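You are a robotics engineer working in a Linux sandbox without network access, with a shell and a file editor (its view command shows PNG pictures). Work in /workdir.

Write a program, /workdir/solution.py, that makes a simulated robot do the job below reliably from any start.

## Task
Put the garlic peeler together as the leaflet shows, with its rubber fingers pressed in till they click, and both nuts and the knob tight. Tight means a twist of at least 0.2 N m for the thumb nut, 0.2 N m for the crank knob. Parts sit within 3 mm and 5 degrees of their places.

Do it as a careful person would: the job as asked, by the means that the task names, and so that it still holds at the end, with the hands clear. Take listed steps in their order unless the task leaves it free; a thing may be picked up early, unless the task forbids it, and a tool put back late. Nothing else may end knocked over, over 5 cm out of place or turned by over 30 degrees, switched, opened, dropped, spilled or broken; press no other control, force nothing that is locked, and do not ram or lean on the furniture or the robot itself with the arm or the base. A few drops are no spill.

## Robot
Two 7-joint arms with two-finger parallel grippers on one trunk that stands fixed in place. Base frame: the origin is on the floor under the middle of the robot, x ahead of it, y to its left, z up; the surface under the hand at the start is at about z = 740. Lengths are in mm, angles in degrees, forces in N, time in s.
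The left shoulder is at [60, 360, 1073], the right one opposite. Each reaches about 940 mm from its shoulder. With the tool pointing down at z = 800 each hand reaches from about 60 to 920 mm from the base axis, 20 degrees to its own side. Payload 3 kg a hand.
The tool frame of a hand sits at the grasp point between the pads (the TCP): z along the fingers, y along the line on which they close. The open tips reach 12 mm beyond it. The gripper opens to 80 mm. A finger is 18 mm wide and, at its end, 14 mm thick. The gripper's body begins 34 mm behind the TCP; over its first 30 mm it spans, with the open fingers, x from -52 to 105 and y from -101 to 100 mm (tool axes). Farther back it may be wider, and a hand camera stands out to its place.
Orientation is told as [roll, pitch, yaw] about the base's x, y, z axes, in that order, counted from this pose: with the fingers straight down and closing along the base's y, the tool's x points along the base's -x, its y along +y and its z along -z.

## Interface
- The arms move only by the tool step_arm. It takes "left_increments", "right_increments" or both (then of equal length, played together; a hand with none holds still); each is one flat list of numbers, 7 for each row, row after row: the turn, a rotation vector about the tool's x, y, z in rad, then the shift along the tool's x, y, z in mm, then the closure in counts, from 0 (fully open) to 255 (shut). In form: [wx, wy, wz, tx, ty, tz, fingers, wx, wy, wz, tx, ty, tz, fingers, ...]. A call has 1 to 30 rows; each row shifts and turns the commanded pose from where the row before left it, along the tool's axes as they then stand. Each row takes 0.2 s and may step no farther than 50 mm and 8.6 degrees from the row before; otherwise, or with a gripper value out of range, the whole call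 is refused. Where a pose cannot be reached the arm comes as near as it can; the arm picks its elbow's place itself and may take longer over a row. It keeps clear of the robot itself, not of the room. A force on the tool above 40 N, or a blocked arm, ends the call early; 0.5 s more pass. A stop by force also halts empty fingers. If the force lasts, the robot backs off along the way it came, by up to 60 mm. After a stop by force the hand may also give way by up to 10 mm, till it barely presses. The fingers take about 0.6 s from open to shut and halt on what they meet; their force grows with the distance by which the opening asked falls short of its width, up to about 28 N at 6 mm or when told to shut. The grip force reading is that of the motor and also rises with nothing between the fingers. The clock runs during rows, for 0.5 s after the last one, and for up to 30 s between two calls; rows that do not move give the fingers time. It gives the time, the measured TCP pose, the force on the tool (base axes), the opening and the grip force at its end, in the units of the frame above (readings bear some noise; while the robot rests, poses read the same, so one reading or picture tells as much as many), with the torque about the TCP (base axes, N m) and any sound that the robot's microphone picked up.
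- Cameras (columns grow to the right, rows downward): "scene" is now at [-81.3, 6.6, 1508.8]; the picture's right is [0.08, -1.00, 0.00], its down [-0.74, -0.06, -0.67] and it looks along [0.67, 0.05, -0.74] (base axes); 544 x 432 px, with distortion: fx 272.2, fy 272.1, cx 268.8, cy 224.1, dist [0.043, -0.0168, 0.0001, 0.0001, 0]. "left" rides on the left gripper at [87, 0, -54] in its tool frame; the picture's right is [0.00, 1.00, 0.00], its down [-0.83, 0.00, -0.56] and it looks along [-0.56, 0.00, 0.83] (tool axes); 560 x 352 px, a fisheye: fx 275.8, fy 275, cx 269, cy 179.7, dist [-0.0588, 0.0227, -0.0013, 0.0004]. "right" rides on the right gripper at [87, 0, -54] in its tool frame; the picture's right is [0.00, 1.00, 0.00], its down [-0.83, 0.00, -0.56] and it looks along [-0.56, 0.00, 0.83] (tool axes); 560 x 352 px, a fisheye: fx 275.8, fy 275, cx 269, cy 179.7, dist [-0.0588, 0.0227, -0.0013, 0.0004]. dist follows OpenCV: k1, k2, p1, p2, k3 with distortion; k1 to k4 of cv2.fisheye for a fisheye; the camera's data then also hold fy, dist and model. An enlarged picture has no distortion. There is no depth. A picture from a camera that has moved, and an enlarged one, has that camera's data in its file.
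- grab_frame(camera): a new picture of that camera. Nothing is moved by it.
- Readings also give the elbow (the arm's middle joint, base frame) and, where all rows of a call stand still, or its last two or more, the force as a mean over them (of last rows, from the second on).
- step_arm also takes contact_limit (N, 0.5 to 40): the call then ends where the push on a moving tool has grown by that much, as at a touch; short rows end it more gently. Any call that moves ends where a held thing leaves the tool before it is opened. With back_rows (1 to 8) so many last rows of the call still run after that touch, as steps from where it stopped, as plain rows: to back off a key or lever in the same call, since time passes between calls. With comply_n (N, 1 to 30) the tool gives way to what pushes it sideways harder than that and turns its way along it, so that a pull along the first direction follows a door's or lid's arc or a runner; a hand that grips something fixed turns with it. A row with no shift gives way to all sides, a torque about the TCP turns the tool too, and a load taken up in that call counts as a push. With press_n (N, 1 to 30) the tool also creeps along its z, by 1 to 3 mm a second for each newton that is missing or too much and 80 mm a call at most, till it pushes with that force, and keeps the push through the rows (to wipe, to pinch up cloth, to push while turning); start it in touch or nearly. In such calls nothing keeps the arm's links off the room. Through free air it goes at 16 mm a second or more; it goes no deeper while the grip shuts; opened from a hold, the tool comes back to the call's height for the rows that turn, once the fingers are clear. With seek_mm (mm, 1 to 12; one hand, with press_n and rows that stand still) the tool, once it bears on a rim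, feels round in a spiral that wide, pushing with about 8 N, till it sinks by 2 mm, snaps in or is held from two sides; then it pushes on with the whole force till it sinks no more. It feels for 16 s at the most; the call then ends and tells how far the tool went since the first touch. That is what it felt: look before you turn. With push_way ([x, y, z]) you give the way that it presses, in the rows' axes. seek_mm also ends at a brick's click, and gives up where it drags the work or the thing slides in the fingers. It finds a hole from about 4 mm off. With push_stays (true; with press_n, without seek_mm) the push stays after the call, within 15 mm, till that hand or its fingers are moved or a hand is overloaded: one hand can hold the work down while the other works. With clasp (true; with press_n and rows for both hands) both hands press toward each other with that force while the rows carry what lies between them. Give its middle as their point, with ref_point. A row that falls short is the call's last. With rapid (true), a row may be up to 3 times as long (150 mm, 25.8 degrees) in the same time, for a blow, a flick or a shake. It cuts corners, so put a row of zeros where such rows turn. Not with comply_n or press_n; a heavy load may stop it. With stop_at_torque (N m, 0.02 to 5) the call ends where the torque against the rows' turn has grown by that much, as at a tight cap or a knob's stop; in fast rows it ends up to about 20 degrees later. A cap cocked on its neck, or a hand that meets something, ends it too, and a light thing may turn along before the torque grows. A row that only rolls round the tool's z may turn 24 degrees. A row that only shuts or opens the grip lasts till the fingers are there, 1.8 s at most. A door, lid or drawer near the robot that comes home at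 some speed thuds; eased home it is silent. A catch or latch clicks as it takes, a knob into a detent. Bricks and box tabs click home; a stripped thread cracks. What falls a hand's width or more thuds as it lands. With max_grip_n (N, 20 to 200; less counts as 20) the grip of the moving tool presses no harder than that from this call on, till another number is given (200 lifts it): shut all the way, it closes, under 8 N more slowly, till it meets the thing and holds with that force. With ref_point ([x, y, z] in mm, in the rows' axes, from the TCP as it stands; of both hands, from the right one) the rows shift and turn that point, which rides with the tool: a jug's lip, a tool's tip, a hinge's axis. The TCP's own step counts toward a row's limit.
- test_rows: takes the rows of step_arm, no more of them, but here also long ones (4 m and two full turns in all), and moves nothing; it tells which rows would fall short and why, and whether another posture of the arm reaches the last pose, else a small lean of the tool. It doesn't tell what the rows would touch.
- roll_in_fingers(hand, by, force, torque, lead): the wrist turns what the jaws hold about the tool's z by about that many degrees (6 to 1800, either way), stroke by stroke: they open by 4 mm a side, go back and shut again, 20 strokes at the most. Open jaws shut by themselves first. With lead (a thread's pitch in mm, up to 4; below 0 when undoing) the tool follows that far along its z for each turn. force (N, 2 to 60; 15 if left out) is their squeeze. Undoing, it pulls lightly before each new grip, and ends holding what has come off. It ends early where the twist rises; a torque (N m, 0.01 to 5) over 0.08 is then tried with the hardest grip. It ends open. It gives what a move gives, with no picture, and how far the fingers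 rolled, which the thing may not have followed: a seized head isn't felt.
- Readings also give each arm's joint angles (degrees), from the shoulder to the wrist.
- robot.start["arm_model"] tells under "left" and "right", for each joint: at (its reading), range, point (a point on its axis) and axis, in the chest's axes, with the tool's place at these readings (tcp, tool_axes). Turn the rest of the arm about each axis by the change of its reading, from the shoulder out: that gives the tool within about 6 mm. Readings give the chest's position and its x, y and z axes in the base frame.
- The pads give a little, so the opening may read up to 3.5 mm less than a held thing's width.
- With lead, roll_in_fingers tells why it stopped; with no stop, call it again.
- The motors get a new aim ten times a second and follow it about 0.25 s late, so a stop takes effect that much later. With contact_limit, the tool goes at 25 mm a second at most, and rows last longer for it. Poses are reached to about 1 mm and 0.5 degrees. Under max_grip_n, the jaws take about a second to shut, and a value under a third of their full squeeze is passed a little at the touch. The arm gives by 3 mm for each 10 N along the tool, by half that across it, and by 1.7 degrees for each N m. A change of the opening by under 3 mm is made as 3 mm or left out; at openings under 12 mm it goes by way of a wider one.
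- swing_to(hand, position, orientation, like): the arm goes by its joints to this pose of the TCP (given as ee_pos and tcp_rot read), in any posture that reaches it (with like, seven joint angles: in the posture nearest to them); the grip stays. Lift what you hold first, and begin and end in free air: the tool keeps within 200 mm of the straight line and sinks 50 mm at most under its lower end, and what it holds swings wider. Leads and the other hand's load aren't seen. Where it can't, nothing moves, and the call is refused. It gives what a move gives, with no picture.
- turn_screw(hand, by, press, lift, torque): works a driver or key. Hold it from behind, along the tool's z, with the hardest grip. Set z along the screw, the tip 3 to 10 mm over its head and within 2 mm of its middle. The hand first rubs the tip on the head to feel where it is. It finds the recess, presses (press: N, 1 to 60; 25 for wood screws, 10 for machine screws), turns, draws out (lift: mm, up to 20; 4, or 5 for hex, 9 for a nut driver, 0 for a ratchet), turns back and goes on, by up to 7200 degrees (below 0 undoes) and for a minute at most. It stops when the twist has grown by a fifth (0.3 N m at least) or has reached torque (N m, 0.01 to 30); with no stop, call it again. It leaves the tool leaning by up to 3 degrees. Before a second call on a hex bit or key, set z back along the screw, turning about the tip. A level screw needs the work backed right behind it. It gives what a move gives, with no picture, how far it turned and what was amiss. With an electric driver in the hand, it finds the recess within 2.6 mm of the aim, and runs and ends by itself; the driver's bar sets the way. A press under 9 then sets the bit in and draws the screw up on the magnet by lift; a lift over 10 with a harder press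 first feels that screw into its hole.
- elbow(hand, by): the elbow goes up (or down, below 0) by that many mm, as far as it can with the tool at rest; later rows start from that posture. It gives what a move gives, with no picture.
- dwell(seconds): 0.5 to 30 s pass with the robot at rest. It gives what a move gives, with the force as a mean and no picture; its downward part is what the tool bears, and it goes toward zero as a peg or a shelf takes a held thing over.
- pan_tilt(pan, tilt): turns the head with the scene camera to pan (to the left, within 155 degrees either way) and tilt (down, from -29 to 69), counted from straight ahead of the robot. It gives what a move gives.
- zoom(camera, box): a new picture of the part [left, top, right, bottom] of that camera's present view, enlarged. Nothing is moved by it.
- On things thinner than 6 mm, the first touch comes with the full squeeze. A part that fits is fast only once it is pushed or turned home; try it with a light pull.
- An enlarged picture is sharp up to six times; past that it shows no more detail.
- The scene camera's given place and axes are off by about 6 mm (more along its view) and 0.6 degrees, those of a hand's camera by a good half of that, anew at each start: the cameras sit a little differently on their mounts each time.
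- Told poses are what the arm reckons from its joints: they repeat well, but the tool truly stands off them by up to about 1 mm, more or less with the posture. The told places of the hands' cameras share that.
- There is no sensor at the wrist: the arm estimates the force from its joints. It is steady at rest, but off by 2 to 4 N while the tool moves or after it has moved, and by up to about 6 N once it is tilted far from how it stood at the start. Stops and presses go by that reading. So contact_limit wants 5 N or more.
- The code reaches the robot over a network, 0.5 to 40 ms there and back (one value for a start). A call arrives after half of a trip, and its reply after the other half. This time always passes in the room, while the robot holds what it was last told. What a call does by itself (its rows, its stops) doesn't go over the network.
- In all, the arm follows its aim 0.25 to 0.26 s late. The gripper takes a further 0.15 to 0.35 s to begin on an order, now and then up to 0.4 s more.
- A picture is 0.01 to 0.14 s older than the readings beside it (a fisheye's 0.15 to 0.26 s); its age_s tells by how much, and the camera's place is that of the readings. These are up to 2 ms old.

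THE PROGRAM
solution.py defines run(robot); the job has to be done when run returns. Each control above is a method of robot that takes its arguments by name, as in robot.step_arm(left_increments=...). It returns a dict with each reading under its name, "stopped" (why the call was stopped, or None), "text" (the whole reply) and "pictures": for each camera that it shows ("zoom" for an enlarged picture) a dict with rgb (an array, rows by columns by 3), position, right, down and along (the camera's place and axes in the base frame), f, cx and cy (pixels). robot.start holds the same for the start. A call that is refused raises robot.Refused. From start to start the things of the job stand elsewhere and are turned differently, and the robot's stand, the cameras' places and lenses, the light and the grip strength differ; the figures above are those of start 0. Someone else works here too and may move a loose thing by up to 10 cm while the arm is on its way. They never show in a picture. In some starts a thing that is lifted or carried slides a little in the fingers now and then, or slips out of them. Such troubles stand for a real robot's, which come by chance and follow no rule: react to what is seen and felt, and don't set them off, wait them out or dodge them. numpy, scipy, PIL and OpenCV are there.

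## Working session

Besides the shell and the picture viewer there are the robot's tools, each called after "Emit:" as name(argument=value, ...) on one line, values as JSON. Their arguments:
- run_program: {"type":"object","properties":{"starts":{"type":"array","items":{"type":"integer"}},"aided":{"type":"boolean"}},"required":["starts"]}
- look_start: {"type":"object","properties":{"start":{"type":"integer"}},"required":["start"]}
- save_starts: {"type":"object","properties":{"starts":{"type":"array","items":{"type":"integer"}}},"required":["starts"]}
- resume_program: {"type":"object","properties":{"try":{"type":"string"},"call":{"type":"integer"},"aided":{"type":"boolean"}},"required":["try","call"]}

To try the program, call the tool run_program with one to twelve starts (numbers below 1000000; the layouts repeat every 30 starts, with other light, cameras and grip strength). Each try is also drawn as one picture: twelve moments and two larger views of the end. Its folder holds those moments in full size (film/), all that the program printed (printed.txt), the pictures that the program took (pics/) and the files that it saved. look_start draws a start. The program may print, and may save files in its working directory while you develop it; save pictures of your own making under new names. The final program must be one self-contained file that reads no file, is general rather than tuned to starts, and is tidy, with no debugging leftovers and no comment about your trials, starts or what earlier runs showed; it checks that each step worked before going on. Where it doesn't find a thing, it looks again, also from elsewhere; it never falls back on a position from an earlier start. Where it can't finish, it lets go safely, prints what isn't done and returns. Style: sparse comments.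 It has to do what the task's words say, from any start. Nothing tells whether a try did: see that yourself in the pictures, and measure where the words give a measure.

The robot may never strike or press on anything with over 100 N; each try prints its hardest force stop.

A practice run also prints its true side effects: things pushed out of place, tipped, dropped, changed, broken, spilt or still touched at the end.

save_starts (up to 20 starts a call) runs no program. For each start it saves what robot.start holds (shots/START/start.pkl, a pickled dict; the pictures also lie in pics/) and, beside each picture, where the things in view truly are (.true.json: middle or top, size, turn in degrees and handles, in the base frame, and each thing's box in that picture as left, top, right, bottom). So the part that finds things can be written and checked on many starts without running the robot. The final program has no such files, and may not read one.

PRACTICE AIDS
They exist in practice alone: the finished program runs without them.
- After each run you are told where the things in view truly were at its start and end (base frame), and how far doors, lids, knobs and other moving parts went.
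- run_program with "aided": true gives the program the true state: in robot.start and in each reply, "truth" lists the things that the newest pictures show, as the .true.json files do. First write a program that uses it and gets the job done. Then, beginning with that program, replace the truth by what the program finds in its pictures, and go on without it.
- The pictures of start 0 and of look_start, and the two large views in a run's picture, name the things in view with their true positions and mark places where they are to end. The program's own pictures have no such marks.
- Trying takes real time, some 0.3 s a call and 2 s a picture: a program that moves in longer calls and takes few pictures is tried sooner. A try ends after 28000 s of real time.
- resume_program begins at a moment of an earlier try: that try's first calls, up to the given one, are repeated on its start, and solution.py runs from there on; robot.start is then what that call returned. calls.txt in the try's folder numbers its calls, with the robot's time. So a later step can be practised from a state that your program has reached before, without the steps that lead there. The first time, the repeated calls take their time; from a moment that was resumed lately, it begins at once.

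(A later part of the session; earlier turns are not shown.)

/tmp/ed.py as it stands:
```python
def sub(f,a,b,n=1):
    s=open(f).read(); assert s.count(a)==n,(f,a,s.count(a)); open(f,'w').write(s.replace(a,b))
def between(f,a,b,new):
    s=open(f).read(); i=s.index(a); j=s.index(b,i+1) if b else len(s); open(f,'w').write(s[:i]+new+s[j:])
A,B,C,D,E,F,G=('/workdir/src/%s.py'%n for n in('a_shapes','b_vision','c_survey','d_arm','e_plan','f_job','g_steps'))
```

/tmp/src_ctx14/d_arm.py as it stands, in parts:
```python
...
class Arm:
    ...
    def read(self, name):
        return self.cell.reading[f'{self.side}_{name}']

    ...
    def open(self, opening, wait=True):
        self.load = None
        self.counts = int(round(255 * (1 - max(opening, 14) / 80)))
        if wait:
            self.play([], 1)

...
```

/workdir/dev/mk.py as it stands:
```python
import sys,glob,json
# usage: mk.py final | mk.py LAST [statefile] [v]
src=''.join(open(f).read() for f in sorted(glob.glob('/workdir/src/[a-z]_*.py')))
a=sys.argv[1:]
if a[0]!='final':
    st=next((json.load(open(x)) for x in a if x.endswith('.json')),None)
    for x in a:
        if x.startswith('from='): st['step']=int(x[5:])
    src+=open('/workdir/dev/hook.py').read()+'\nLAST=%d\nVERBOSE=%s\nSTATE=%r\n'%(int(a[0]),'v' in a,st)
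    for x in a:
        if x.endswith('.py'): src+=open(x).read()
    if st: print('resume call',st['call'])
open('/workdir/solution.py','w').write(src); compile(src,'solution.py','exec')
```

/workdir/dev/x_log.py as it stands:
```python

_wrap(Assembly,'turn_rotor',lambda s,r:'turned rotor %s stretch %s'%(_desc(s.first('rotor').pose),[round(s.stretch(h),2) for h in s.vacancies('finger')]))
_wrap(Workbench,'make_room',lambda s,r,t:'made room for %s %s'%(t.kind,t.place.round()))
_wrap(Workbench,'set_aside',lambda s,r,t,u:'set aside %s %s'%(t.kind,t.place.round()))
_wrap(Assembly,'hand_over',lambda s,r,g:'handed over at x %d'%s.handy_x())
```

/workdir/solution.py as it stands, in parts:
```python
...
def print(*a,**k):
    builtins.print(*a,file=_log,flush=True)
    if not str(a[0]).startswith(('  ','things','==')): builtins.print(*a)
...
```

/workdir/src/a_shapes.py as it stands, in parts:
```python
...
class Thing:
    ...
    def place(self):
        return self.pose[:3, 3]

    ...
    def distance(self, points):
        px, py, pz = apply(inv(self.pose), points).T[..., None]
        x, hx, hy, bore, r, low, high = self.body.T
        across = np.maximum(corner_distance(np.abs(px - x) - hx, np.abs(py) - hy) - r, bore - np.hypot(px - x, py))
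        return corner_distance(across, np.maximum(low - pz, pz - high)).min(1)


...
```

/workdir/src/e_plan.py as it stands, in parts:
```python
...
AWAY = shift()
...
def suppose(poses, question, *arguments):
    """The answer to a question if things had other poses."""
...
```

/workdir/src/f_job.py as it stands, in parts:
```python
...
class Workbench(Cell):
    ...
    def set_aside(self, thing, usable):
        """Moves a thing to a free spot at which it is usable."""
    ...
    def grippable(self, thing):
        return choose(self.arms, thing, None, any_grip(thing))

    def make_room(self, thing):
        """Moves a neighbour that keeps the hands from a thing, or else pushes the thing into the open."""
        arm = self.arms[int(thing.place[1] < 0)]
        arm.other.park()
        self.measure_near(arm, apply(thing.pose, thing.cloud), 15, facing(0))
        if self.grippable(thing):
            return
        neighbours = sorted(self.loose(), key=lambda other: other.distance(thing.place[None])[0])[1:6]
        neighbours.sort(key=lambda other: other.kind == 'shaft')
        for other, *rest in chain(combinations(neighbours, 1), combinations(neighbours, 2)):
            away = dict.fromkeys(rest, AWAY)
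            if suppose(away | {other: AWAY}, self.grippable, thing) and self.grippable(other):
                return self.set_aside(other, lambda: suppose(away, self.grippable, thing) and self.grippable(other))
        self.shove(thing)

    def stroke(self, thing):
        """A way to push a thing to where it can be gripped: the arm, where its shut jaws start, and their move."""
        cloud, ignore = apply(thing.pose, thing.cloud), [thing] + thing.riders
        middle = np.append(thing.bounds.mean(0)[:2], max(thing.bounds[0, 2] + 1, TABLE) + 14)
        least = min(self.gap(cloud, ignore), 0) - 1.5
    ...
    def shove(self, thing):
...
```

```bash
cd /workdir; sed -n 1,354p src/f_job.py
```

```text
# ---------------------------------------------------------------- finding, taking and putting down

COUNTS = {'finger': 6, 'nut': 2}
THREADED = ('nut', 'knob')
FOUND = 0.45
ADRIFT = (9, 9, 9, 1, 1, 3)


class Workbench(Cell):
    shoves = 0

    def first(self, kind):
        if not self.all(kind):
            raise Trouble(f'cannot find the {kind}')
        return self.all(kind)[0]

    def loose(self, kinds=GRIPS):
        return [thing for thing in self.things if thing.kind in kinds and not thing.fitted]

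    def missing(self):
        return [kind for kind in PATCHES for _ in range(COUNTS.get(kind, 1) - len(self.all(kind)))]

    def scene_views(self):
        for arm in self.arms:
            arm.park()
        self.call('pan_tilt', pan=3, tilt=50)
        self.call('dwell', seconds=0.5)
        whole = View(self.robot.grab_frame(camera='scene')['pictures']['scene'], self.scene)
        views = []
        for xs in ((190, 560), (540, 980)):
            for ys in ((-660, -180), (-200, 280), (260, 740)):
                uv = whole.project([(x, y, z) for x in xs for y in ys for z in (TABLE, TABLE + 60)])
                low, high = np.maximum(uv.min(0) - 2, 0), np.minimum(uv.max(0) + 2, whole.rgb.shape[1::-1])
                views.append(View(self.zoom(self.scene, low, high), self.scene))
        return views

    def take_stock(self, views, keep=()):
        """Renews what is known of the loose things."""
        self.top = Chart(views)
        self.things = [thing for thing in self.things if thing.fitted or thing in keep]
        if not self.all('leaflet'):
            self.things += filter(None, [self.top.leaflet()])
        self.add_missing(self.top)
        moved = 'bar' in self.strayed and self.top.find('rails', self.things, ())
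        for rails in self.all('rails') if moved else ():
            rails.pose = moved.pose

    def add_missing(self, chart):
        chart.fallen = self.strayed.intersection(BULKY, self.missing())
        for thing in self.things:
            chart.account(thing)
        for kind in self.missing():
            alone = kind not in ('shaft', 'rails') or kind in self.strayed
            thing = alone and chart.find(kind, self.things, self.doubts[kind])
            if thing:
                if kind in self.strayed and thing.radius < 50:
                    self.perch(thing, chart.clearest(thing.place).pose[:3, 3])
                self.things.append(thing)
                self.add_belongings(thing, self.strayed)

    def perch(self, thing, eye):
        """Raises a small part along the line of sight onto what would otherwise hide it."""
        centre = apply(thing.pose, thing.shape.centre)
        ray = (eye - centre) / (eye - centre)[2]
        below = [other for other in self.things if other.kind in ('base', 'pan', 'rotor', 'bar', 'block')]
        for lift in (*range(104, 98, -1), *range(36, 4, -1)):
            foot = centre + lift * ray - (centre[2] - TABLE + 1) * UP
            searched = any(norm(centre + lift * ray - point) < 15 for point in self.doubts[thing.kind])
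            if not searched and any(other.distance(foot[None])[0] < 0.5 for other in below):
                thing.pose = shift(*lift * ray) @ thing.pose
                return

    def add_belongings(self, thing, but=()):
        thing.riders = [part for part in belongings(thing) if not self.all(part.kind) and part.kind not in but]
        self.things += thing.riders

    def look_around(self):
        """Searches from above and behind, with the hands' cameras, for what the head's camera has not found."""
        for arm in self.arms:
            for x, y in ((740, 110), (720, 420), (500, 480), (500, 150)):
                tool = shift(x, y * arm.sign, 980) @ facing(-168 * arm.sign)
                if self.missing() and arm.strain(tool) < 2 and arm.room(tool) > 25:
                    arm.travel(tool)
                    self.add_missing(Chart([arm.look(apply(tool @ arm.eye, [(0, 0, 300)]), 400, None)[0]]))
            arm.park()
        if self.all('block') and not self.all('shaft'):
            self.add_belongings(self.first('block'))

    def get_bearings(self):
        """Finds everything, and the errors in the three cameras' mounts."""
        views = self.scene_views()
        self.take_stock(views)
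        marks = sorted([self.first('rotor'), self.first('block')], key=lambda thing: -thing.place[1])
        marks.append(self.first('base'))
        seen = [(self.top.clearest(thing.place), thing.shape, thing.pose) for thing in marks]
        for arm, thing in zip(self.arms, marks):
            self.calibrate_hand(arm, thing)
            if arm.sign * marks[2].place[1] >= 0:
                self.measure(arm, marks[2], facing(0))
            arm.park()
        misfit, _ = calibrate(self.scene, seen, [thing.pose for thing in marks])
        if misfit > 4:
            raise Trouble('the cameras disagree')
        self.take_stock(views)
        self.first('base').move(resting('base', *marks[2].place[:2], bearing(marks[2].pose[:, 0])))
        self.look_around()

    def calibrate_hand(self, arm, thing):
        sightings = []
        azimuth = arm.coordinates(thing.pose @ facing(0))[1]
        for yaw, pitch in ((60, 0), (0, 25), (-30, 0), (-120, 0)):
            tools = []
            for a, p in product((0, 20, -20), (0, -15, 15, -35)):
                tool = facing(azimuth + (yaw + a) * arm.sign, pitch + p)
                tool = shift(*(thing.place - apply(tool @ arm.eye, (0, 0, 140 + 1.3 * thing.shape.radius)))) @ tool
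                if arm.room(tool) > 25:
                    tools.append((arm.strain(tool) + abs(a) / 50 + abs(p) / 40, tool))
            cost, tool = min(tools, key=lambda pair: pair[0], default=(np.inf, None))
            if cost < np.inf:
                arm.travel(tool)
                span = 18 if sightings else 40
                view, _ = arm.look(apply(thing.pose, thing.shape.points), span, thing)
                guesses = [shift(*depth * view.pose[:3, 2]) @ thing.pose for depth in (0, 7, -7, 14, -14)]
                T, share = best_of((locate(view, thing.shape, T, span, 6, ADRIFT) for T in guesses), 0.9)
                if share < FOUND:
                    raise Lost(thing, 'is not where it was')
                thing.move(resting(thing.kind, *T[:2, 3], bearing(T[:, 0])))
                sightings.append((view, thing.shape, T))
        for _ in range(3 if len(sightings) >= 3 else 0):
            misfit, T = calibrate(arm.camera, sightings)
            if misfit < 0.3:
                return thing.move(T)
            sightings = [(view, shape, locate(view, shape, T, 5, 0, ADRIFT)[0]) for view, shape, _ in sightings]
        if len(sightings) < 3 or misfit > 0.8:
            raise Trouble(f'the {arm.side} camera could not be checked')
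        thing.move(T)

    def spot(self, arm, thing, span, sweep, shape=None, offset=np.eye(4), earlier=None):
        """Looks at a thing, or at a mark on it, from where the hand is; an earlier view adds the height."""
        shape = shape or thing.shape
        T = thing.pose @ offset
        stray = thing.kind in self.strayed and thing in self.loose()
        doubt = stray and not thing.seen
        view, _ = arm.look(apply(T, shape.points), span + (shape.radius / 2 + 15 if doubt else 4), thing)
        lying = 45 < lean(T) < 165
        twist = 3.0 if shape.period or lying else 0.01
        frame = shift(*apply(T, shape.centre))
        tries = [T, nudge(frame, (0, 0, 0, 0, 0, 180)) @ T] if lying and not thing.seen else [T]
        tries += [T @ SAGGING] if thing.kind == 'crank' and T[2, 3] > TABLE + 100 else []
        slack = (6, 6, 1, 0.01, 0.01, twist)
        U, share = best_of(locate(view, shape, U, span, sweep * (twist > 1), slack) for U in tries)
        if shape is not thing.shape and share < 0.65:
            U, share = best_of([(U, share)] + [locate(view, shape, shift(x, y) @ T, 2, 0, slack)
                                               for x, y in product((0, 4, -4), repeat=2)])
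        if doubt and share < 0.78:
            U, share = best_of([(U, share), self.examine(view, thing)])
        if share < (0.3 if stray and not doubt else FOUND):
            self.doubts[thing.kind].append(apply(T, shape.centre))
            raise Lost(thing, 'is not where it was')
        if earlier and norm(apply(U, shape.centre)[:2] - frame[:2, 3]) < (6 if stray else 2.5):
            tilt = 2.0 if stray else 0.01
            U, _ = refine([earlier, view], shape, U, frame, (6, 6, 3, tilt, tilt, twist), 3 if stray else 1.5)
        if thing.fitted or thing.kind == 'base':
            U[2, 3] = T[2, 3]
        thing.move(U @ inv(offset))
        thing.seen = True
        return view

    def examine(self, view, thing):
        """Fits a part that may have fallen: whichever way up, on the table or on top of something."""
        kind = thing.kind
        stances = [np.eye(4)] + TUMBLES[kind][0] if kind in TUMBLES else [thing.pose]
        stances += [turn('y', a) for a in (9, 17, 25) if kind in BULKY]
        anchor = TUMBLES[kind][1] if kind == 'crank' else thing.shape.centre
        seen_at = apply(thing.pose, anchor)
        ray = self.head - seen_at
        fits, expected = [], max(0, thing.bounds[0, 2] - TABLE)
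        for height in [expected] + [z for z in range(0, 50 if kind in BULKY else 25, 12) if abs(z - expected) > 5]:
            for T in stances:
                T = shift(z=height) @ set_down(thing, T)
                point, shape, level = apply(T, anchor), shape_of(kind, T), abs(T[2, 2]) > 0.99
                T = shift(*(seen_at + ray / ray[2] * (point[2] - seen_at[2]) - point)) @ T
                sweep = min(shape.period / 2, 14 if kind == 'bar' else 180) if level else 180
                tilt = 0.01 if level and not height else 3
                T, _ = locate(view, shape, T, 22, sweep, (6, 6, 3, tilt, tilt, 3), shift(*apply(T, anchor)))
                T, share = refine([view], shape, T, T @ shift(*shape.centre),
                                  (2, 2, 2, tilt, tilt, 12 if shape.period == 60 else tilt), 1.2)
                lift = apply(T, thing.cloud)[:, 2].min() - TABLE
                fits.append((T, share - max(abs(lift - expected) / 300, (-5 - lift) / 15)))
            if best_of(fits)[1] > 0.65:
                break
        return best_of(fits)

    def measure(self, arm, thing, tool, mark=None, offset=np.eye(4)):
        """Goes and looks, with the hand turned like the tool."""
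        shape = SHAPES[mark or thing.kind]
        arm.travel(viewpoint(arm, tool, thing, shape, thing.pose @ offset))
        sweep = 30 if shape.period == 60 or thing.kind == 'finger' else 14
        return self.spot(arm, thing, max(12, shape.radius / 4), sweep, shape, offset)

    def measure_near(self, arm, points, distance, tool, but=None):
        for thing in self.things:
            known = thing is but or thing.seen or thing.kind in ('rails', 'leaflet')
            if not known and thing.distance(points).min() < distance:
                self.measure(arm, thing, tool)

    def take(self, thing, planner):
        """Lifts a thing as the planner says, once it and its close neighbours have been seen from near by."""
        arm, grip, pose, _, _ = required(planner(self.arms), thing)
        arm.other.park()
        arm.open(grip.width + PLAY, wait=False)
        hand = apply(pose @ grip.tool, np.vstack(jaws(grip.width + PLAY) + [PALM]))
        self.measure_near(arm, hand, 6, pose @ grip.tool, thing)
        view = self.measure(arm, thing, pose @ grip.tool)
        plan = planner([arm])
        if not plan:
            return None
        grip, thing.pose = plan.grip, plan.pose
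        arm.open(grip.width + PLAY, wait=False)
        rise = max(36, thing.bounds[1, 2] + 25 - (thing.pose @ grip.tool)[2, 3])
        arm.travel(shift(z=rise) @ thing.pose @ grip.tool)
        self.spot(arm, thing, 5, 5, earlier=view)
        self.grasp(arm, thing, grip, rise - 10)
        self.lift(arm)
        return plan

    def grasp(self, arm, thing, grip, rise):
        tool = thing.pose @ grip.tool
        up = thing.pose[:3, 2] / thing.pose[2, 2] if thing.kind in BULKY else UP
        arm.glide(shift(*rise * up) @ tool)
        arm.trim(shift(*rise * up) @ tool)
        reached = arm.slide((tool[2, 3] - arm.pose[2, 3]) * up, 5, contact_limit=9)
        if reached or arm.pose[2, 3] - tool[2, 3] < 2.5:
            arm.shut()
        squared = thing.kind == 'finger' and grip.width < 30
        if abs(arm.width - (14 if squared else grip.width)) > 5:
            arm.shunned.append((tool, 5, 7))
            self.let_go(arm, grip.width + PLAY)
            raise Lost(thing, 'could not be gripped')
        for other in self.things:
            other.riders = [rider for rider in other.riders if rider is not thing]
        for rider in thing.riders:
            rider.fitted = True
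        if squared:
            skew = wrap(bearing(arm.pose[:, 1]) + 90 - bearing(thing.pose[:, 2]), 180)
            thing.pose = nudge(shift(*arm.pose[:3, 3]), (0, 0, 0, 0, 0, skew)) @ thing.pose
        arm.load, arm.hold = thing, inv(arm.pose) @ thing.pose
        thing.origin, thing.riders = thing.pose, []

    def lift(self, arm):
        arm.slide((0, 0, 25), 6, 0)
        arm.slide((0, 0, 15), 10, 3)

    def check_hold(self, arm):
        """Sees how the part sits in the fingers."""
        thing = arm.load
        view, tool = arm.look(apply(arm.pose @ arm.hold, thing.shape.points), 10, thing)
        twist = 3.0 if thing.shape.period or thing.kind == 'finger' else 1.0
        held = tool @ arm.hold
        spins = thing.kind in THREADED or thing.kind == 'shaft' and lean(thing.origin) > 45 and lean(arm.hold) > 150
        T, share = locate(view, thing.shape, held, 3, 30 if spins else 3, (3, 2, 0.3, 1, 2, twist), tool)
        held = held @ turn('z', bearing((inv(held) @ T)[:, 0])) if spins else held
        sure = 0.8 if thing.kind == 'finger' else 0.55
        for drop in (0, 8, 16, 24):
            if share < sure or not drop and norm(apply(T - held, thing.shape.centre)) > 2.5:
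                U, better = locate(view, thing.shape, shift(z=-drop) @ held, 6, 18, (4, 4, 1, 1, 1, 6),
                                   tool @ turn('x', 90))
                if better > share + 0.12:
                    T, share = U, better
        slide = inv(T) @ held
        if share >= FOUND:
            arm.hold = inv(tool) @ T
        if share < FOUND or norm(apply(slide - np.eye(4), inv(arm.hold)[:3, 3])) > 7 or angle_between(T, held) > 12:
            raise Trouble(f'the {thing.kind} has slid in the hand')

    def lower(self, arm, goal, contact):
        """Lowers the load until it is in its place or bears on something."""
        tool = goal @ inv(arm.hold)
        arm.glide(shift(z=contact + 3.5) @ tool, 8)
        arm.trim(shift(z=contact + 3.5) @ tool, arm.hold[:3, 3])
        arm.sink(goal[2, 3] - 1.5)

    def let_go(self, arm, opening):
        arm.open(opening)
        arm.slide((0, 0, 20), 7, 0)
        arm.slide((0, 0, 25), rest=3)

    def put_down(self, arm, goal):
        thing = arm.load
        arm.travel(shift(z=40) @ goal @ inv(arm.hold))
        self.lower(arm, goal, 30)
        self.let_go(arm, arm.girth + PLAY)
        thing.pose, thing.seen = shift(z=goal[2, 3] - thing.place[2]) @ thing.pose, False

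    def put_anywhere(self, arm, stance):
        """Lets the load go just over a free spot, turned like the stance; it may fall over there."""
        thing = arm.load
        palm = apply(set_down(thing, stance) @ inv(arm.hold), PALM)
        for T in self.free_spots(thing, stance, 45):
            T = shift(z=max(3, TABLE + 3 - palm[:, 2].min())) @ T
            if effort(arm, T @ inv(arm.hold), arm.girth + PLAY, thing, 100) < 2.5:
                self.put_down(arm, T)
                return self.strayed.add(thing.kind)
        self.put_down(arm, thing.origin)

    def put_back(self, arm):
        """Puts the load down where it came from, or else on a free spot."""
        thing = arm.load
        _, goal = easiest(arm, alike(thing, thing.origin), Grip(inv(arm.hold), arm.girth, 0), thing)
        if goal is not None:
            self.put_down(arm, goal)
        else:
            self.put_anywhere(arm, turn('y', 35) if thing.kind in FROM_THE_TOP else facing(0) @ arm.hold)

    def handy_x(self):
        """How far ahead the hands work at ease, well in from the edge over which a dropped part could roll."""
        return next((x for x in range(470, 570, 10) if self.top.on_table(ring(130, TABLE, x))), 570)

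    def free_spots(self, thing, stance, step):
        """Poses on the bare table, the roomiest and handiest first."""
        spots, handy = [], self.handy_x()
        for yaw in range(0, 360, step):
            T = set_down(thing, turn('z', yaw) @ stance)
            area = apply(T, thing.cloud[::2])
            for x in range(300, 721, 30):
                for y in range(-420, 421, 30):
                    gap = self.gap(area + (x, y, 0), [thing])
                    if gap > 10 and self.top.on_table(ring(thing.radius + 30, TABLE, x, y)):
                        cost = np.hypot(x - handy, y) / 400 + norm(thing.place[:2] - (x, y)) / 800 - gap / 40
                        cost -= 0.6 * self.top.on_table(ring(110, TABLE, x, y))
                        spots.append((cost + 0.25 * self.luck.random(), shift(x, y) @ T))
        return [T for _, T in sorted(spots, key=lambda spot: spot[0])]

    def set_aside(self, thing, usable):
        """Moves a thing to a free spot at which it is usable."""
        arms = [arm for arm in self.arms if choose([arm], thing, None, any_grip(thing))]
        if not arms:
            return self.make_room(thing)
        stance = thing.pose if toppled(thing) else np.eye(4) if thing.kind != 'finger' else inv(LYING)
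        for T in self.free_spots(thing, stance, 45 if len(alike(thing, stance)) < 3 else 360)[:200]:
            def planner(arms):
                return choose(arms, thing, alike(thing, T), any_grip(thing))

            then = suppose({thing: T}, usable)
            if then and then.cost < (4.5 if toppled(thing) else 2) and planner(arms):
                plan = self.take(thing, planner)
                return plan and self.put_down(plan.arm, plan.goal @ plan.grip.tool @ plan.arm.hold)
        raise Stuck(f'there is no spot for the {thing.kind}')

    def grippable(self, thing):
        return choose(self.arms, thing, None, any_grip(thing))
```

```bash
cd /workdir; cp -r src /tmp/src_ctx15; python - <<'EOF'
exec(open('/tmp/ed.py').read())
sub(F, """                return self.set_aside(other, lambda: suppose(away, self.grippable, thing) and self.grippable(other))
        self.shove(thing)
""", """                return self.set_aside(other, lambda: suppose(away, self.grippable, thing) and self.grippable(other))
        for other in () if self.stroke(thing) else reversed(neighbours):
            near = other.distance(thing.place[None])[0] < 90
            if near and self.grippable(other) and suppose({other: AWAY}, self.stroke, thing):
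                return self.set_aside(other, lambda: self.grippable(other) if self.stroke(thing) else None)
        self.shove(thing)
""")
EOF
python dev/mk.py 16 dev/x_log.py; (time timeout 280 python dev/mock.py 22:3:1 > /tmp/m22.txt 2>&1) 2>&1 | grep real & (time timeout 280 python dev/mock.py 28:3:2 > /tmp/m28.txt 2>&1) 2>&1 | grep real; wait; tail -n 25 /tmp/m22.txt | cut -c1-200; echo ------; tail -n 25 /tmp/m28.txt | cut -c1-200
```

```text
real	1m18.702s
real	1m29.017s
22 88s calls 253 zooms 61 t 588 ba:r PUT pa:l ro:r fi:r fi:l fi:l fi:l fi:r PUT fi:r sh:l PUT
     HIT right -4 at [ 452. -246.  756.] in slide<shove<make_room<set_aside<fetch
     TROUBLE the finger had to be pushed into the open shove < make_room < set_aside < fetch < fit[('leaflet', [743.0, 110.0, 740.0]), ('bar', [420.0, 180.0, 740.0]), ('block', [400.0, -236.0, 740.0])
------
28 77s calls 260 zooms 62 t 587 ba:r PUT pa:l ro:r fi:l fi:l fi:l fi:r PUT fi:r fi:r PUT fi:r sh:l PUT
     HIT right -1 at [ 283. -201.  757.] in slide<shove<make_room<set_aside<fetch
     TROUBLE the finger had to be pushed into the open shove < make_room < set_aside < fetch < fit[('leaflet', [714.0, -48.0, 740.0]), ('bar', [390.0, 180.0, 740.0]), ('block', [338.0, -182.0, 740.0])
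```

```bash
cd /workdir; python dev/mk.py final; python -m py_compile solution.py && echo ok; wc -l solution.py; awk 'length>120' solution.py | wc -l; python -m pyflakes solution.py 2>/dev/null | head; grep -n "print(\|open(\|truth\|#" solution.py | grep -v "arm.open\|self.open\|\.open(" | cut -c1-160; python - <<'EOF'
import ast,re
src=open('/workdir/solution.py').read()
t=ast.parse(src)
names=set()
for n in ast.walk(t):
    if isinstance(n,(ast.FunctionDef,ast.ClassDef)): names.add(n.name)
for n in t.body:
    if isinstance(n,ast.Assign):
        for x in ast.walk(n.targets[0]):
            if isinstance(x,ast.Name): names.add(x.id)
    if isinstance(n,(ast.Import,ast.ImportFrom)):
        for a in n.names: names.add(a.asname or a.name)
for n in sorted(names):
    if len(re.findall(r'\b'+re.escape(n)+r'\b',src))<2: print('unused',n)
EOF
cp solution.py /tmp/final_v2.py; ps aux --sort=-%cpu | head -4 | cut -c1-150
```

```text
ok
2107 solution.py
0
36:# ---------------------------------------------------------------- geometry
149:# ---------------------------------------------------------------- the parts
284:# how a part may lie after a fall, and the round section by which it is picked up then: a point on its axis, its width
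312:# ---------------------------------------------------------------- seeing
536:# ---------------------------------------------------------------- finding things on the table
539:# colours, the height at which they show, and the patch they make: half length, half width, radius, bore
724:# ---------------------------------------------------------------- moving
1015:    def open(self, opening, wait=True):
1062:# ---------------------------------------------------------------- choosing grips
1103:# further grips that serve only to bring a part to a better place
1115:# lying parts that are passed to the other hand, and its grip from their top
1133:    # taken by its end, the bar would sag and drag its rails along
1220:# ---------------------------------------------------------------- finding, taking and putting down
1640:# ---------------------------------------------------------------- the steps of the leaflet
1646:# What a part is centred by, and its height over the table. Counted from its place: how high it is clear of all,
1647:# where it can first meet something, and how far it has to sink by a light touch. Last, the push that it gets.
2006:                print(f'Not done: the {kind} does not get tight')
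2076:                print(f'Trouble: {trouble}')
2103:        print('Not done:', ', '.join(STEPS[done:]) or "putting back the bar's rails")
2107:        print('Not done: clearing the hands')
unused run
USER       PID %CPU %MEM    VSZ   RSS TTY      STAT START   TIME COMMAND
root     18594  0.5  0.0      0     0 ?        I    07:56   0:30 [kdamond.0]
root         1  0.4  0.3  67256 15292 ?        S<Ll  2026   9:20 /process_api --firecracker-init --addr 0.0.0.0:2024 --max-ws-buffer-size 32768 --bloc
```

Emit:
run_program(starts=[140,143,146,149,152,155,158,161,164,167])

```text
start 140: the program ran to its end; ended at 2063 s after 892 calls; force stops 0; side effects: none; picture: runs/048_start140/film.png
truly, at the start (base frame, mm): peeler base middle [591.0, 13.0, 798.0], turned -93.0 degrees; skin pan middle [606.0, 282.0, 751.0], turned 106.0 degrees; peeler rotor middle [413.0, 200.0, 757.0], turned -74.0 degrees; drive shaft middle [390.0, -297.0, 790.0], turned -90.0 degrees; peeling drum middle [741.0, -274.0, 776.0], turned -101.0 degrees; bearing bar middle [479.0, -11.0, 757.0], turned -89.0 degrees; brass bush middle [382.0, 313.0, 749.0], turned 127.0 degrees; peeler crank middle [443.0, 404.0, 764.0], turned -117.0 degrees; rubber finger middle [389.0, -53.0, 747.0], turned -51.0 degrees; rubber finger middle [406.0, 54.0, 747.0], turned -152.0 degrees; rubber finger middle [480.0, -304.0, 747.0], turned 148.0 degrees; rubber finger middle [304.0, -190.0, 747.0], turned -156.0 degrees; rubber finger middle [469.0, -342.0, 747.0], turned 44.0 degrees; rubber finger middle [335.0, -44.0, 747.0], turned -114.0 degrees; thumb nut middle [364.0, -108.0, 748.0], turned -45.0 degrees; thumb nut middle [329.0, 19.0, 748.0], turned 65.0 degrees
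truly, at the end (base frame, mm): peeler base middle [591.0, 13.0, 798.0], turned -92.0 degrees; skin pan middle [590.0, 13.0, 766.0], turned 54.0 degrees; peeler rotor middle [591.0, 12.0, 782.0], turned 17.0 degrees; drive shaft middle [591.0, 13.0, 830.0], turned 75.0 degrees; peeling drum middle [591.0, 12.0, 794.0], turned 120.0 degrees; bearing bar middle [590.0, 13.0, 837.0], turned 88.0 degrees; brass bush middle [591.0, 13.0, 841.0], turned 123.0 degrees; peeler crank middle [595.0, 46.0, 874.0], turned 81.0 degrees; rubber finger middle [561.0, 41.0, 787.0], turned 169.0 degrees; rubber finger middle [551.0, 1.0, 787.0], turned 156.0 degrees; rubber finger middle [620.0, -16.0, 787.0], turned 132.0 degrees; rubber finger middle [630.0, 24.0, 787.0], turned 137.0 degrees; rubber finger middle [581.0, -28.0, 787.0], turned -98.0 degrees; rubber finger middle [600.0, 52.0, 787.0], turned -132.0 degrees; thumb nut middle [586.0, -85.0, 850.0], turned -53.0 degrees; thumb nut middle [595.0, 111.0, 850.0], turned 5.0 degrees
Trouble: the finger slipped out of the fingers
Trouble: the bar does not go over the studs

start 143: the program ran to its end; ended at 2510 s after 1113 calls; force stops 1, the hardest at 40 N; side effects: none; picture: runs/048_start143/film.png
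truly, at the start (base frame, mm): peeler base middle [546.0, 219.0, 798.0], turned 102.0 degrees; skin pan middle [554.0, 540.0, 751.0], turned 80.0 degrees; peeler rotor middle [350.0, 397.0, 757.0], turned 92.0 degrees; drive shaft middle [331.0, -132.0, 790.0], turned -83.0 degrees; peeling drum middle [521.0, -30.0, 776.0], turned -87.0 degrees; bearing bar middle [413.0, 200.0, 757.0], turned -90.0 degrees; brass bush middle [353.0, 269.0, 749.0], turned -159.0 degrees; peeler crank middle [409.0, 568.0, 764.0], turned 96.0 degrees; rubber finger middle [359.0, 129.0, 747.0], turned -56.0 degrees; rubber finger middle [249.0, 88.0, 747.0], turned -27.0 degrees; rubber finger middle [421.0, -48.0, 747.0], turned -103.0 degrees; rubber finger middle [363.0, 206.0, 747.0], turned -149.0 degrees; rubber finger middle [309.0, 31.0, 747.0], turned 84.0 degrees; rubber finger middle [434.0, -153.0, 747.0], turned 173.0 degrees; thumb nut middle [298.0, 272.0, 748.0], turned -80.0 degrees; thumb nut middle [298.0, 198.0, 748.0], turned -11.0 degrees
truly, at the end (base frame, mm): peeler base middle [545.0, 219.0, 798.0], turned 102.0 degrees; skin pan middle [545.0, 219.0, 766.0], turned -8.0 degrees; peeler rotor middle [545.0, 219.0, 782.0], turned 91.0 degrees; drive shaft middle [545.0, 219.0, 830.0], turned 32.0 degrees; peeling drum middle [546.0, 218.0, 794.0], turned -84.0 degrees; bearing bar middle [545.0, 219.0, 837.0], turned -78.0 degrees; brass bush middle [545.0, 219.0, 841.0], turned -168.0 degrees; peeler crank middle [550.0, 187.0, 874.0], turned -82.0 degrees; rubber finger middle [544.0, 260.0, 787.0], turned -117.0 degrees; rubber finger middle [581.0, 200.0, 787.0], turned 27.0 degrees; rubber finger middle [510.0, 198.0, 787.0], turned 173.0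 degrees; rubber finger middle [580.0, 241.0, 787.0], turned -1.0 degrees; rubber finger middle [546.0, 178.0, 787.0], turned -50.0 degrees; rubber finger middle [509.0, 239.0, 787.0], turned 5.0 degrees; thumb nut middle [525.0, 315.0, 850.0], turned 113.0 degrees; thumb nut middle [565.0, 123.0, 850.0], turned -36.0 degrees
Trouble: the nut slipped out of the fingers
Trouble: the drum slipped out of the fingers
Trouble: the bar slipped out of the fingers
Trouble: the bar slipped out of the fingers
Trouble: the bush slipped out of the fingers
Trouble: the bush is not where it was

start 146: the program ran to its end; ended at 1989 s after 836 calls; force stops 0; side effects: none; picture: runs/048_start146/film.png
truly, at the start (base frame, mm): peeler base middle [761.0, 77.0, 798.0], turned -86.0 degrees; skin pan middle [823.0, 413.0, 751.0], turned 5.0 degrees; peeler rotor middle [580.0, 233.0, 757.0], turned -96.0 degrees; drive shaft middle [540.0, -247.0, 790.0], turned -90.0 degrees; peeling drum middle [843.0, -245.0, 776.0], turned -150.0 degrees; bearing bar middle [633.0, 28.0, 757.0], turned -95.0 degrees; brass bush middle [543.0, 81.0, 749.0], turned -91.0 degrees; peeler crank middle [597.0, 418.0, 764.0], turned 53.0 degrees; rubber finger middle [470.0, 60.0, 747.0], turned -78.0 degrees; rubber finger middle [485.0, -88.0, 747.0], turned 27.0 degrees; rubber finger middle [470.0, -296.0, 747.0], turned 120.0 degrees; rubber finger middle [626.0, -267.0, 747.0], turned -116.0 degrees; rubber finger middle [482.0, -156.0, 747.0], turned 60.0 degrees; rubber finger middle [594.0, -230.0, 747.0], turned -101.0 degrees; thumb nut middle [497.0, 117.0, 748.0], turned -93.0 degrees; thumb nut middle [549.0, -343.0, 748.0], turned -145.0 degrees
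truly, at the end (base frame, mm): peeler base middle [760.0, 76.0, 798.0], turned -86.0 degrees; skin pan middle [760.0, 76.0, 766.0], turned -20.0 degrees; peeler rotor middle [760.0, 76.0, 782.0], turned -155.0 degrees; drive shaft middle [760.0, 76.0, 830.0], turned -95.0 degrees; peeling drum middle [760.0, 75.0, 794.0], turned -80.0 degrees; bearing bar middle [760.0, 76.0, 837.0], turned -86.0 degrees; brass bush middle [760.0, 76.0, 841.0], turned -103.0 degrees; peeler crank middle [761.0, 43.0, 874.0], turned -88.0 degrees; rubber finger middle [794.0, 53.0, 787.0], turned 160.0 degrees; rubber finger middle [756.0, 35.0, 787.0], turned -122.0 degrees; rubber finger middle [797.0, 94.0, 787.0], turned -30.0 degrees; rubber finger middle [723.0, 59.0, 787.0], turned 170.0 degrees; rubber finger middle [764.0, 117.0, 787.0], turned 102.0 degrees; rubber finger middle [726.0, 100.0, 787.0], turned -36.0 degrees; thumb nut middle [754.0, 174.0, 850.0], turned -137.0 degrees; thumb nut middle [766.0, -22.0, 850.0], turned -139.0 degrees
Trouble: the drum slipped out of the fingers

start 149: the program ran to its end; ended at 1768 s after 732 calls; force stops 0; side effects: none; picture: runs/048_start149/film.png
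truly, at the start (base frame, mm): peeler base middle [768.0, 125.0, 798.0], turned -89.0 degrees; skin pan middle [758.0, 379.0, 751.0], turned 160.0 degrees; peeler rotor middle [555.0, 400.0, 757.0], turned -177.0 degrees; drive shaft middle [527.0, -178.0, 790.0], turned -94.0 degrees; peeling drum middle [769.0, -178.0, 776.0], turned 21.0 degrees; bearing bar middle [631.0, 137.0, 757.0], turned -93.0 degrees; brass bush middle [465.0, 245.0, 749.0], turned -38.0 degrees; peeler crank middle [659.0, 525.0, 764.0], turned -10.0 degrees; rubber finger middle [735.0, -41.0, 747.0], turned 179.0 degrees; rubber finger middle [610.0, -208.0, 747.0], turned -105.0 degrees; rubber finger middle [627.0, -96.0, 747.0], turned 77.0 degrees; rubber finger middle [445.0, -120.0, 747.0], turned -25.0 degrees; rubber finger middle [505.0, 181.0, 747.0], turned 133.0 degrees; rubber finger middle [572.0, 192.0, 747.0], turned 89.0 degrees; thumb nut middle [547.0, 41.0, 748.0], turned -71.0 degrees; thumb nut middle [494.0, 18.0, 748.0], turned 65.0 degrees
truly, at the end (base frame, mm): peeler base middle [767.0, 125.0, 798.0], turned -89.0 degrees; skin pan middle [768.0, 125.0, 766.0], turned 137.0 degrees; peeler rotor middle [767.0, 126.0, 782.0], turned 127.0 degrees; drive shaft middle [767.0, 125.0, 830.0], turned -54.0 degrees; peeling drum middle [767.0, 125.0, 794.0], turned 103.0 degrees; bearing bar middle [767.0, 125.0, 837.0], turned -89.0 degrees; brass bush middle [767.0, 125.0, 841.0], turned -56.0 degrees; peeler crank middle [757.0, 93.0, 874.0], turned -108.0 degrees; rubber finger middle [743.0, 159.0, 787.0], turned -95.0 degrees; rubber finger middle [726.0, 121.0, 787.0], turned -133.0 degrees; rubber finger middle [751.0, 88.0, 787.0], turned -157.0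 degrees; rubber finger middle [808.0, 130.0, 787.0], turned -141.0 degrees; rubber finger middle [792.0, 93.0, 787.0], turned -85.0 degrees; rubber finger middle [783.0, 163.0, 787.0], turned 36.0 degrees; thumb nut middle [766.0, 223.0, 850.0], turned -19.0 degrees; thumb nut middle [768.0, 27.0, 850.0], turned 44.0 degrees
Trouble: the rotor is not where it was

start 152: the program ran to its end; ended at 2113 s after 863 calls; force stops 0; side effects: none; picture: runs/048_start152/film.png
truly, at the start (base frame, mm): peeler base middle [698.0, 56.0, 798.0], turned 96.0 degrees; skin pan middle [689.0, 339.0, 751.0], turned 68.0 degrees; peeler rotor middle [495.0, 260.0, 757.0], turned -90.0 degrees; drive shaft middle [484.0, -220.0, 790.0], turned -92.0 degrees; peeling drum middle [673.0, -176.0, 776.0], turned -90.0 degrees; bearing bar middle [562.0, 65.0, 757.0], turned -92.0 degrees; brass bush middle [465.0, 12.0, 749.0], turned -16.0 degrees; peeler crank middle [483.0, 433.0, 764.0], turned 157.0 degrees; rubber finger middle [402.0, -267.0, 747.0], turned -14.0 degrees; rubber finger middle [463.0, 76.0, 747.0], turned 136.0 degrees; rubber finger middle [579.0, -226.0, 747.0], turned 78.0 degrees; rubber finger middle [452.0, -300.0, 747.0], turned -144.0 degrees; rubber finger middle [397.0, 110.0, 747.0], turned -162.0 degrees; rubber finger middle [684.0, -283.0, 747.0], turned -69.0 degrees; thumb nut middle [412.0, -204.0, 748.0], turned -80.0 degrees; thumb nut middle [408.0, 158.0, 748.0], turned -38.0 degrees
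truly, at the end (base frame, mm): peeler base middle [697.0, 55.0, 798.0], turned 96.0 degrees; skin pan middle [698.0, 56.0, 766.0], turned 15.0 degrees; peeler rotor middle [698.0, 55.0, 782.0], turned -103.0 degrees; drive shaft middle [697.0, 55.0, 830.0], turned 19.0 degrees; peeling drum middle [698.0, 56.0, 794.0], turned -31.0 degrees; bearing bar middle [698.0, 55.0, 837.0], turned -84.0 degrees; brass bush middle [697.0, 55.0, 841.0], turned 5.0 degrees; peeler crank middle [699.0, 88.0, 874.0], turned 85.0 degrees; rubber finger middle [737.0, 67.0, 787.0], turned -133.0 degrees; rubber finger middle [658.0, 43.0, 787.0], turned 180.0 degrees; rubber finger middle [707.0, 95.0, 787.0], turned -147.0 degrees; rubber finger middle [668.0, 83.0, 787.0], turned -84.0 degrees; rubber finger middle [688.0, 15.0, 787.0], turned 95.0 degrees; thumb nut middle [688.0, 153.0, 850.0], turned -155.0 degrees; thumb nut middle [707.0, -42.0, 850.0], turned 169.0 degrees; crank knob middle [696.0, 56.0, 873.0], turned 62.0 degrees

start 155: the program ran to its end; ended at 1929 s after 791 calls; force stops 0; side effects: none; picture: runs/048_start155/film.png
truly, at the start (base frame, mm): peeler base middle [701.0, 109.0, 798.0], turned -96.0 degrees; skin pan middle [683.0, 394.0, 751.0], turned 131.0 degrees; peeler rotor middle [489.0, 340.0, 757.0], turned -97.0 degrees; drive shaft middle [490.0, -197.0, 790.0], turned -90.0 degrees; peeling drum middle [770.0, -119.0, 776.0], turned -6.0 degrees; bearing bar middle [548.0, 114.0, 757.0], turned -91.0 degrees; brass bush middle [490.0, 102.0, 749.0], turned -79.0 degrees; peeler crank middle [467.0, 493.0, 764.0], turned 63.0 degrees; rubber finger middle [556.0, -231.0, 747.0], turned 17.0 degrees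; rubber finger middle [608.0, -41.0, 747.0], turned 104.0 degrees; rubber finger middle [414.0, -120.0, 747.0], turned 24.0 degrees; rubber finger middle [387.0, 79.0, 747.0], turned 99.0 degrees; rubber finger middle [473.0, -284.0, 747.0], turned 93.0 degrees; rubber finger middle [454.0, 59.0, 747.0], turned 173.0 degrees; thumb nut middle [652.0, -223.0, 748.0], turned 0.0 degrees; thumb nut middle [427.0, -3.0, 748.0], turned -161.0 degrees
truly, at the end (base frame, mm): peeler base middle [700.0, 109.0, 798.0], turned -96.0 degrees; skin pan middle [700.0, 110.0, 766.0], turned 146.0 degrees; peeler rotor middle [700.0, 110.0, 782.0], turned -114.0 degrees; drive shaft middle [701.0, 109.0, 830.0], turned -55.0 degrees; peeling drum middle [701.0, 110.0, 794.0], turned 40.0 degrees; bearing bar middle [700.0, 109.0, 837.0], turned -96.0 degrees; brass bush middle [700.0, 109.0, 841.0], turned -113.0 degrees; peeler crank middle [691.0, 78.0, 874.0], turned -108.0 degrees; rubber finger middle [676.0, 143.0, 787.0], turned 146.0 degrees; rubber finger middle [659.0, 105.0, 787.0], turned 27.0 degrees; rubber finger middle [684.0, 72.0, 787.0], turned 110.0 degrees; rubber finger middle [741.0, 114.0, 787.0], turned -154.0 degrees; rubber finger middle [725.0, 77.0, 787.0], turned -92.0 degrees; rubber finger middle [717.0, 147.0, 787.0], turned 19.0 degrees; thumb nut middle [690.0, 12.0, 850.0], turned -164.0 degrees; thumb nut middle [711.0, 207.0, 850.0], turned -154.0 degrees
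Trouble: the nut slipped out of the fingers

start 158: the program ran to its end; ended at 1924 s after 791 calls; force stops 0; side effects: none; picture: runs/048_start158/film.png
truly, at the start (base frame, mm): peeler base middle [711.0, 95.0, 798.0], turned -92.0 degrees; skin pan middle [714.0, 388.0, 751.0], turned 154.0 degrees; peeler rotor middle [474.0, 347.0, 757.0], turned 12.0 degrees; drive shaft middle [500.0, -189.0, 790.0], turned -88.0 degrees; peeling drum middle [682.0, -166.0, 776.0], turned -88.0 degrees; bearing bar middle [576.0, 94.0, 757.0], turned -92.0 degrees; brass bush middle [418.0, 210.0, 749.0], turned 46.0 degrees; peeler crank middle [465.0, 471.0, 764.0], turned -175.0 degrees; rubber finger middle [616.0, 253.0, 747.0], turned -167.0 degrees; rubber finger middle [500.0, 18.0, 747.0], turned 145.0 degrees; rubber finger middle [443.0, -121.0, 747.0], turned -112.0 degrees; rubber finger middle [556.0, -150.0, 747.0], turned -40.0 degrees; rubber finger middle [389.0, -78.0, 747.0], turned 134.0 degrees; rubber finger middle [416.0, -29.0, 747.0], turned -105.0 degrees; thumb nut middle [485.0, 166.0, 748.0], turned 169.0 degrees; thumb nut middle [429.0, 34.0, 748.0], turned 126.0 degrees
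truly, at the end (base frame, mm): peeler base middle [711.0, 95.0, 798.0], turned -92.0 degrees; skin pan middle [712.0, 95.0, 766.0], turned 123.0 degrees; peeler rotor middle [711.0, 95.0, 782.0], turned -57.0 degrees; drive shaft middle [711.0, 95.0, 830.0], turned -55.0 degrees; peeling drum middle [712.0, 95.0, 794.0], turned -29.0 degrees; bearing bar middle [711.0, 95.0, 837.0], turned -92.0 degrees; brass bush middle [711.0, 95.0, 841.0], turned 13.0 degrees; peeler crank middle [701.0, 64.0, 874.0], turned -109.0 degrees; rubber finger middle [729.0, 132.0, 787.0], turned 43.0 degrees; rubber finger middle [752.0, 97.0, 787.0], turned -146.0 degrees; rubber finger middle [688.0, 129.0, 787.0], turned -72.0 degrees; rubber finger middle [670.0, 93.0, 787.0], turned -22.0 degrees; rubber finger middle [734.0, 61.0, 787.0], turned -74.0 degrees; rubber finger middle [693.0, 58.0, 787.0], turned 16.0 degrees; thumb nut middle [708.0, -3.0, 850.0], turned 113.0 degrees; thumb nut middle [714.0, 193.0, 850.0], turned 156.0 degrees
Trouble: the finger could not be gripped
Trouble: the bar is not where it was

start 161: the program ran to its end; ended at 2051 s after 840 calls; force stops 0; side effects: none; picture: runs/048_start161/film.png
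truly, at the start (base frame, mm): peeler base middle [630.0, 108.0, 798.0], turned -96.0 degrees; skin pan middle [614.0, 402.0, 751.0], turned -146.0 degrees; peeler rotor middle [379.0, 345.0, 757.0], turned 71.0 degrees; drive shaft middle [390.0, -197.0, 790.0], turned -90.0 degrees; peeling drum middle [605.0, -224.0, 776.0], turned 82.0 degrees; bearing bar middle [487.0, 68.0, 757.0], turned -88.0 degrees; brass bush middle [303.0, 134.0, 749.0], turned 101.0 degrees; peeler crank middle [441.0, 474.0, 764.0], turned -2.0 degrees; rubber finger middle [329.0, -128.0, 747.0], turned 102.0 degrees; rubber finger middle [414.0, -242.0, 747.0], turned -145.0 degrees; rubber finger middle [538.0, -55.0, 747.0], turned -104.0 degrees; rubber finger middle [295.0, -212.0, 747.0], turned 70.0 degrees; rubber finger middle [424.0, -283.0, 747.0], turned -144.0 degrees; rubber finger middle [320.0, -42.0, 747.0], turned 157.0 degrees; thumb nut middle [364.0, 225.0, 748.0], turned -156.0 degrees; thumb nut middle [498.0, 224.0, 748.0], turned 4.0 degrees
truly, at the end (base frame, mm): peeler base middle [629.0, 108.0, 798.0], turned -96.0 degrees; skin pan middle [629.0, 108.0, 766.0], turned 120.0 degrees; peeler rotor middle [629.0, 108.0, 782.0], turned -48.0 degrees; drive shaft middle [629.0, 109.0, 830.0], turned -168.0 degrees; peeling drum middle [630.0, 108.0, 794.0], turned 118.0 degrees; bearing bar middle [628.0, 108.0, 837.0], turned -96.0 degrees; brass bush middle [629.0, 109.0, 841.0], turned 76.0 degrees; peeler crank middle [635.0, 141.0, 873.0], turned 78.0 degrees; rubber finger middle [601.0, 138.0, 787.0], turned -104.0 degrees; rubber finger middle [641.0, 147.0, 787.0], turned -65.0 degrees; rubber finger middle [616.0, 69.0, 787.0], turned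 -84.0 degrees; rubber finger middle [669.0, 116.0, 787.0], turned -122.0 degrees; rubber finger middle [656.0, 77.0, 787.0], turned -3.0 degrees; rubber finger middle [589.0, 99.0, 787.0], turned -16.0 degrees; thumb nut middle [618.0, 11.0, 850.0], turned -175.0 degrees; thumb nut middle [639.0, 205.0, 850.0], turned -31.0 degrees
Trouble: the pan is not where it was

start 164: the program ran to its end; ended at 2139 s after 892 calls; force stops 0; side effects: none; picture: runs/048_start164/film.png
truly, at the start (base frame, mm): peeler base middle [684.0, -71.0, 798.0], turned -85.0 degrees; skin pan middle [750.0, 175.0, 751.0], turned 60.0 degrees; peeler rotor middle [526.0, 171.0, 757.0], turned -87.0 degrees; drive shaft middle [525.0, -384.0, 790.0], turned -88.0 degrees; peeling drum middle [671.0, -288.0, 776.0], turned -97.0 degrees; bearing bar middle [556.0, -51.0, 757.0], turned -94.0 degrees; brass bush middle [423.0, 269.0, 749.0], turned -50.0 degrees; peeler crank middle [583.0, 369.0, 764.0], turned -66.0 degrees; rubber finger middle [419.0, -323.0, 747.0], turned 148.0 degrees; rubber finger middle [467.0, -161.0, 747.0], turned 3.0 degrees; rubber finger middle [642.0, -401.0, 747.0], turned -93.0 degrees; rubber finger middle [490.0, -1.0, 747.0], turned 69.0 degrees; rubber finger middle [505.0, -151.0, 747.0], turned 88.0 degrees; rubber finger middle [394.0, -215.0, 747.0], turned -41.0 degrees; thumb nut middle [427.0, -273.0, 748.0], turned -84.0 degrees; thumb nut middle [413.0, -135.0, 748.0], turned -178.0 degrees
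truly, at the end (base frame, mm): peeler base middle [684.0, -71.0, 798.0], turned -85.0 degrees; skin pan middle [684.0, -71.0, 766.0], turned 128.0 degrees; peeler rotor middle [684.0, -71.0, 782.0], turned -95.0 degrees; drive shaft middle [683.0, -71.0, 830.0], turned -37.0 degrees; peeling drum middle [684.0, -71.0, 794.0], turned -133.0 degrees; bearing bar middle [684.0, -72.0, 837.0], turned -85.0 degrees; brass bush middle [683.0, -72.0, 841.0], turned 71.0 degrees; peeler crank middle [683.0, -39.0, 874.0], turned 89.0 degrees; rubber finger middle [650.0, -48.0, 787.0], turned 163.0 degrees; rubber finger middle [687.0, -31.0, 787.0], turned 117.0 degrees; rubber finger middle [680.0, -112.0, 787.0], turned -67.0 degrees; rubber finger middle [717.0, -95.0, 787.0], turned -68.0 degrees; rubber finger middle [647.0, -89.0, 787.0], turned 28.0 degrees; rubber finger middle [721.0, -54.0, 787.0], turned 173.0 degrees; thumb nut middle [692.0, -169.0, 850.0], turned -80.0 degrees; thumb nut middle [675.0, 27.0, 850.0], turned -152.0 degrees
Trouble: the finger is not where it was
Trouble: the drum slipped out of the fingers
Trouble: the bush slipped out of the fingers

start 167: the program ran to its end; ended at 2097 s after 843 calls; force stops 0; side effects: none; picture: runs/048_start167/film.png
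truly, at the start (base frame, mm): peeler base middle [620.0, 162.0, 798.0], turned -88.0 degrees; skin pan middle [655.0, 451.0, 751.0], turned 100.0 degrees; peeler rotor middle [475.0, 367.0, 757.0], turned -178.0 degrees; drive shaft middle [440.0, -147.0, 790.0], turned -90.0 degrees; peeling drum middle [650.0, -159.0, 776.0], turned -86.0 degrees; bearing bar middle [513.0, 150.0, 757.0], turned -90.0 degrees; brass bush middle [366.0, 71.0, 749.0], turned 16.0 degrees; peeler crank middle [441.0, 493.0, 764.0], turned 122.0 degrees; rubber finger middle [348.0, 161.0, 747.0], turned 167.0 degrees; rubber finger middle [468.0, 231.0, 747.0], turned -62.0 degrees; rubber finger middle [520.0, -65.0, 747.0], turned -25.0 degrees; rubber finger middle [496.0, -111.0, 747.0], turned 66.0 degrees; rubber finger middle [471.0, 71.0, 747.0], turned -144.0 degrees; rubber finger middle [722.0, 35.0, 747.0], turned 61.0 degrees; thumb nut middle [396.0, 266.0, 748.0], turned -86.0 degrees; thumb nut middle [369.0, -102.0, 748.0], turned 92.0 degrees
truly, at the end (base frame, mm): peeler base middle [619.0, 161.0, 798.0], turned -88.0 degrees; skin pan middle [620.0, 162.0, 766.0], turned 44.0 degrees; peeler rotor middle [619.0, 161.0, 782.0], turned -42.0 degrees; peeling drum middle [619.0, 162.0, 794.0], turned -27.0 degrees; bearing bar middle [619.0, 161.0, 837.0], turned -88.0 degrees; brass bush middle [619.0, 161.0, 841.0], turned 17.0 degrees; peeler crank middle [619.0, 193.0, 874.0], turned 87.0 degrees; rubber finger middle [589.0, 189.0, 787.0], turned 111.0 degrees; rubber finger middle [580.0, 148.0, 787.0], turned 35.0 degrees; rubber finger middle [658.0, 174.0, 787.0], turned -165.0 degrees; rubber finger middle [650.0, 134.0, 787.0], turned 98.0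 degrees; rubber finger middle [628.0, 201.0, 787.0], turned -145.0 degrees; rubber finger middle [611.0, 121.0, 787.0], turned -82.0 degrees; thumb nut middle [622.0, 63.0, 850.0], turned -121.0 degrees; thumb nut middle [616.0, 259.0, 850.0], turned 27.0 degrees; crank knob middle [618.0, 161.0, 872.0], turned -59.0 degrees
Trouble: the pan slipped out of the fingers
Trouble: the finger has slid in the hand
```

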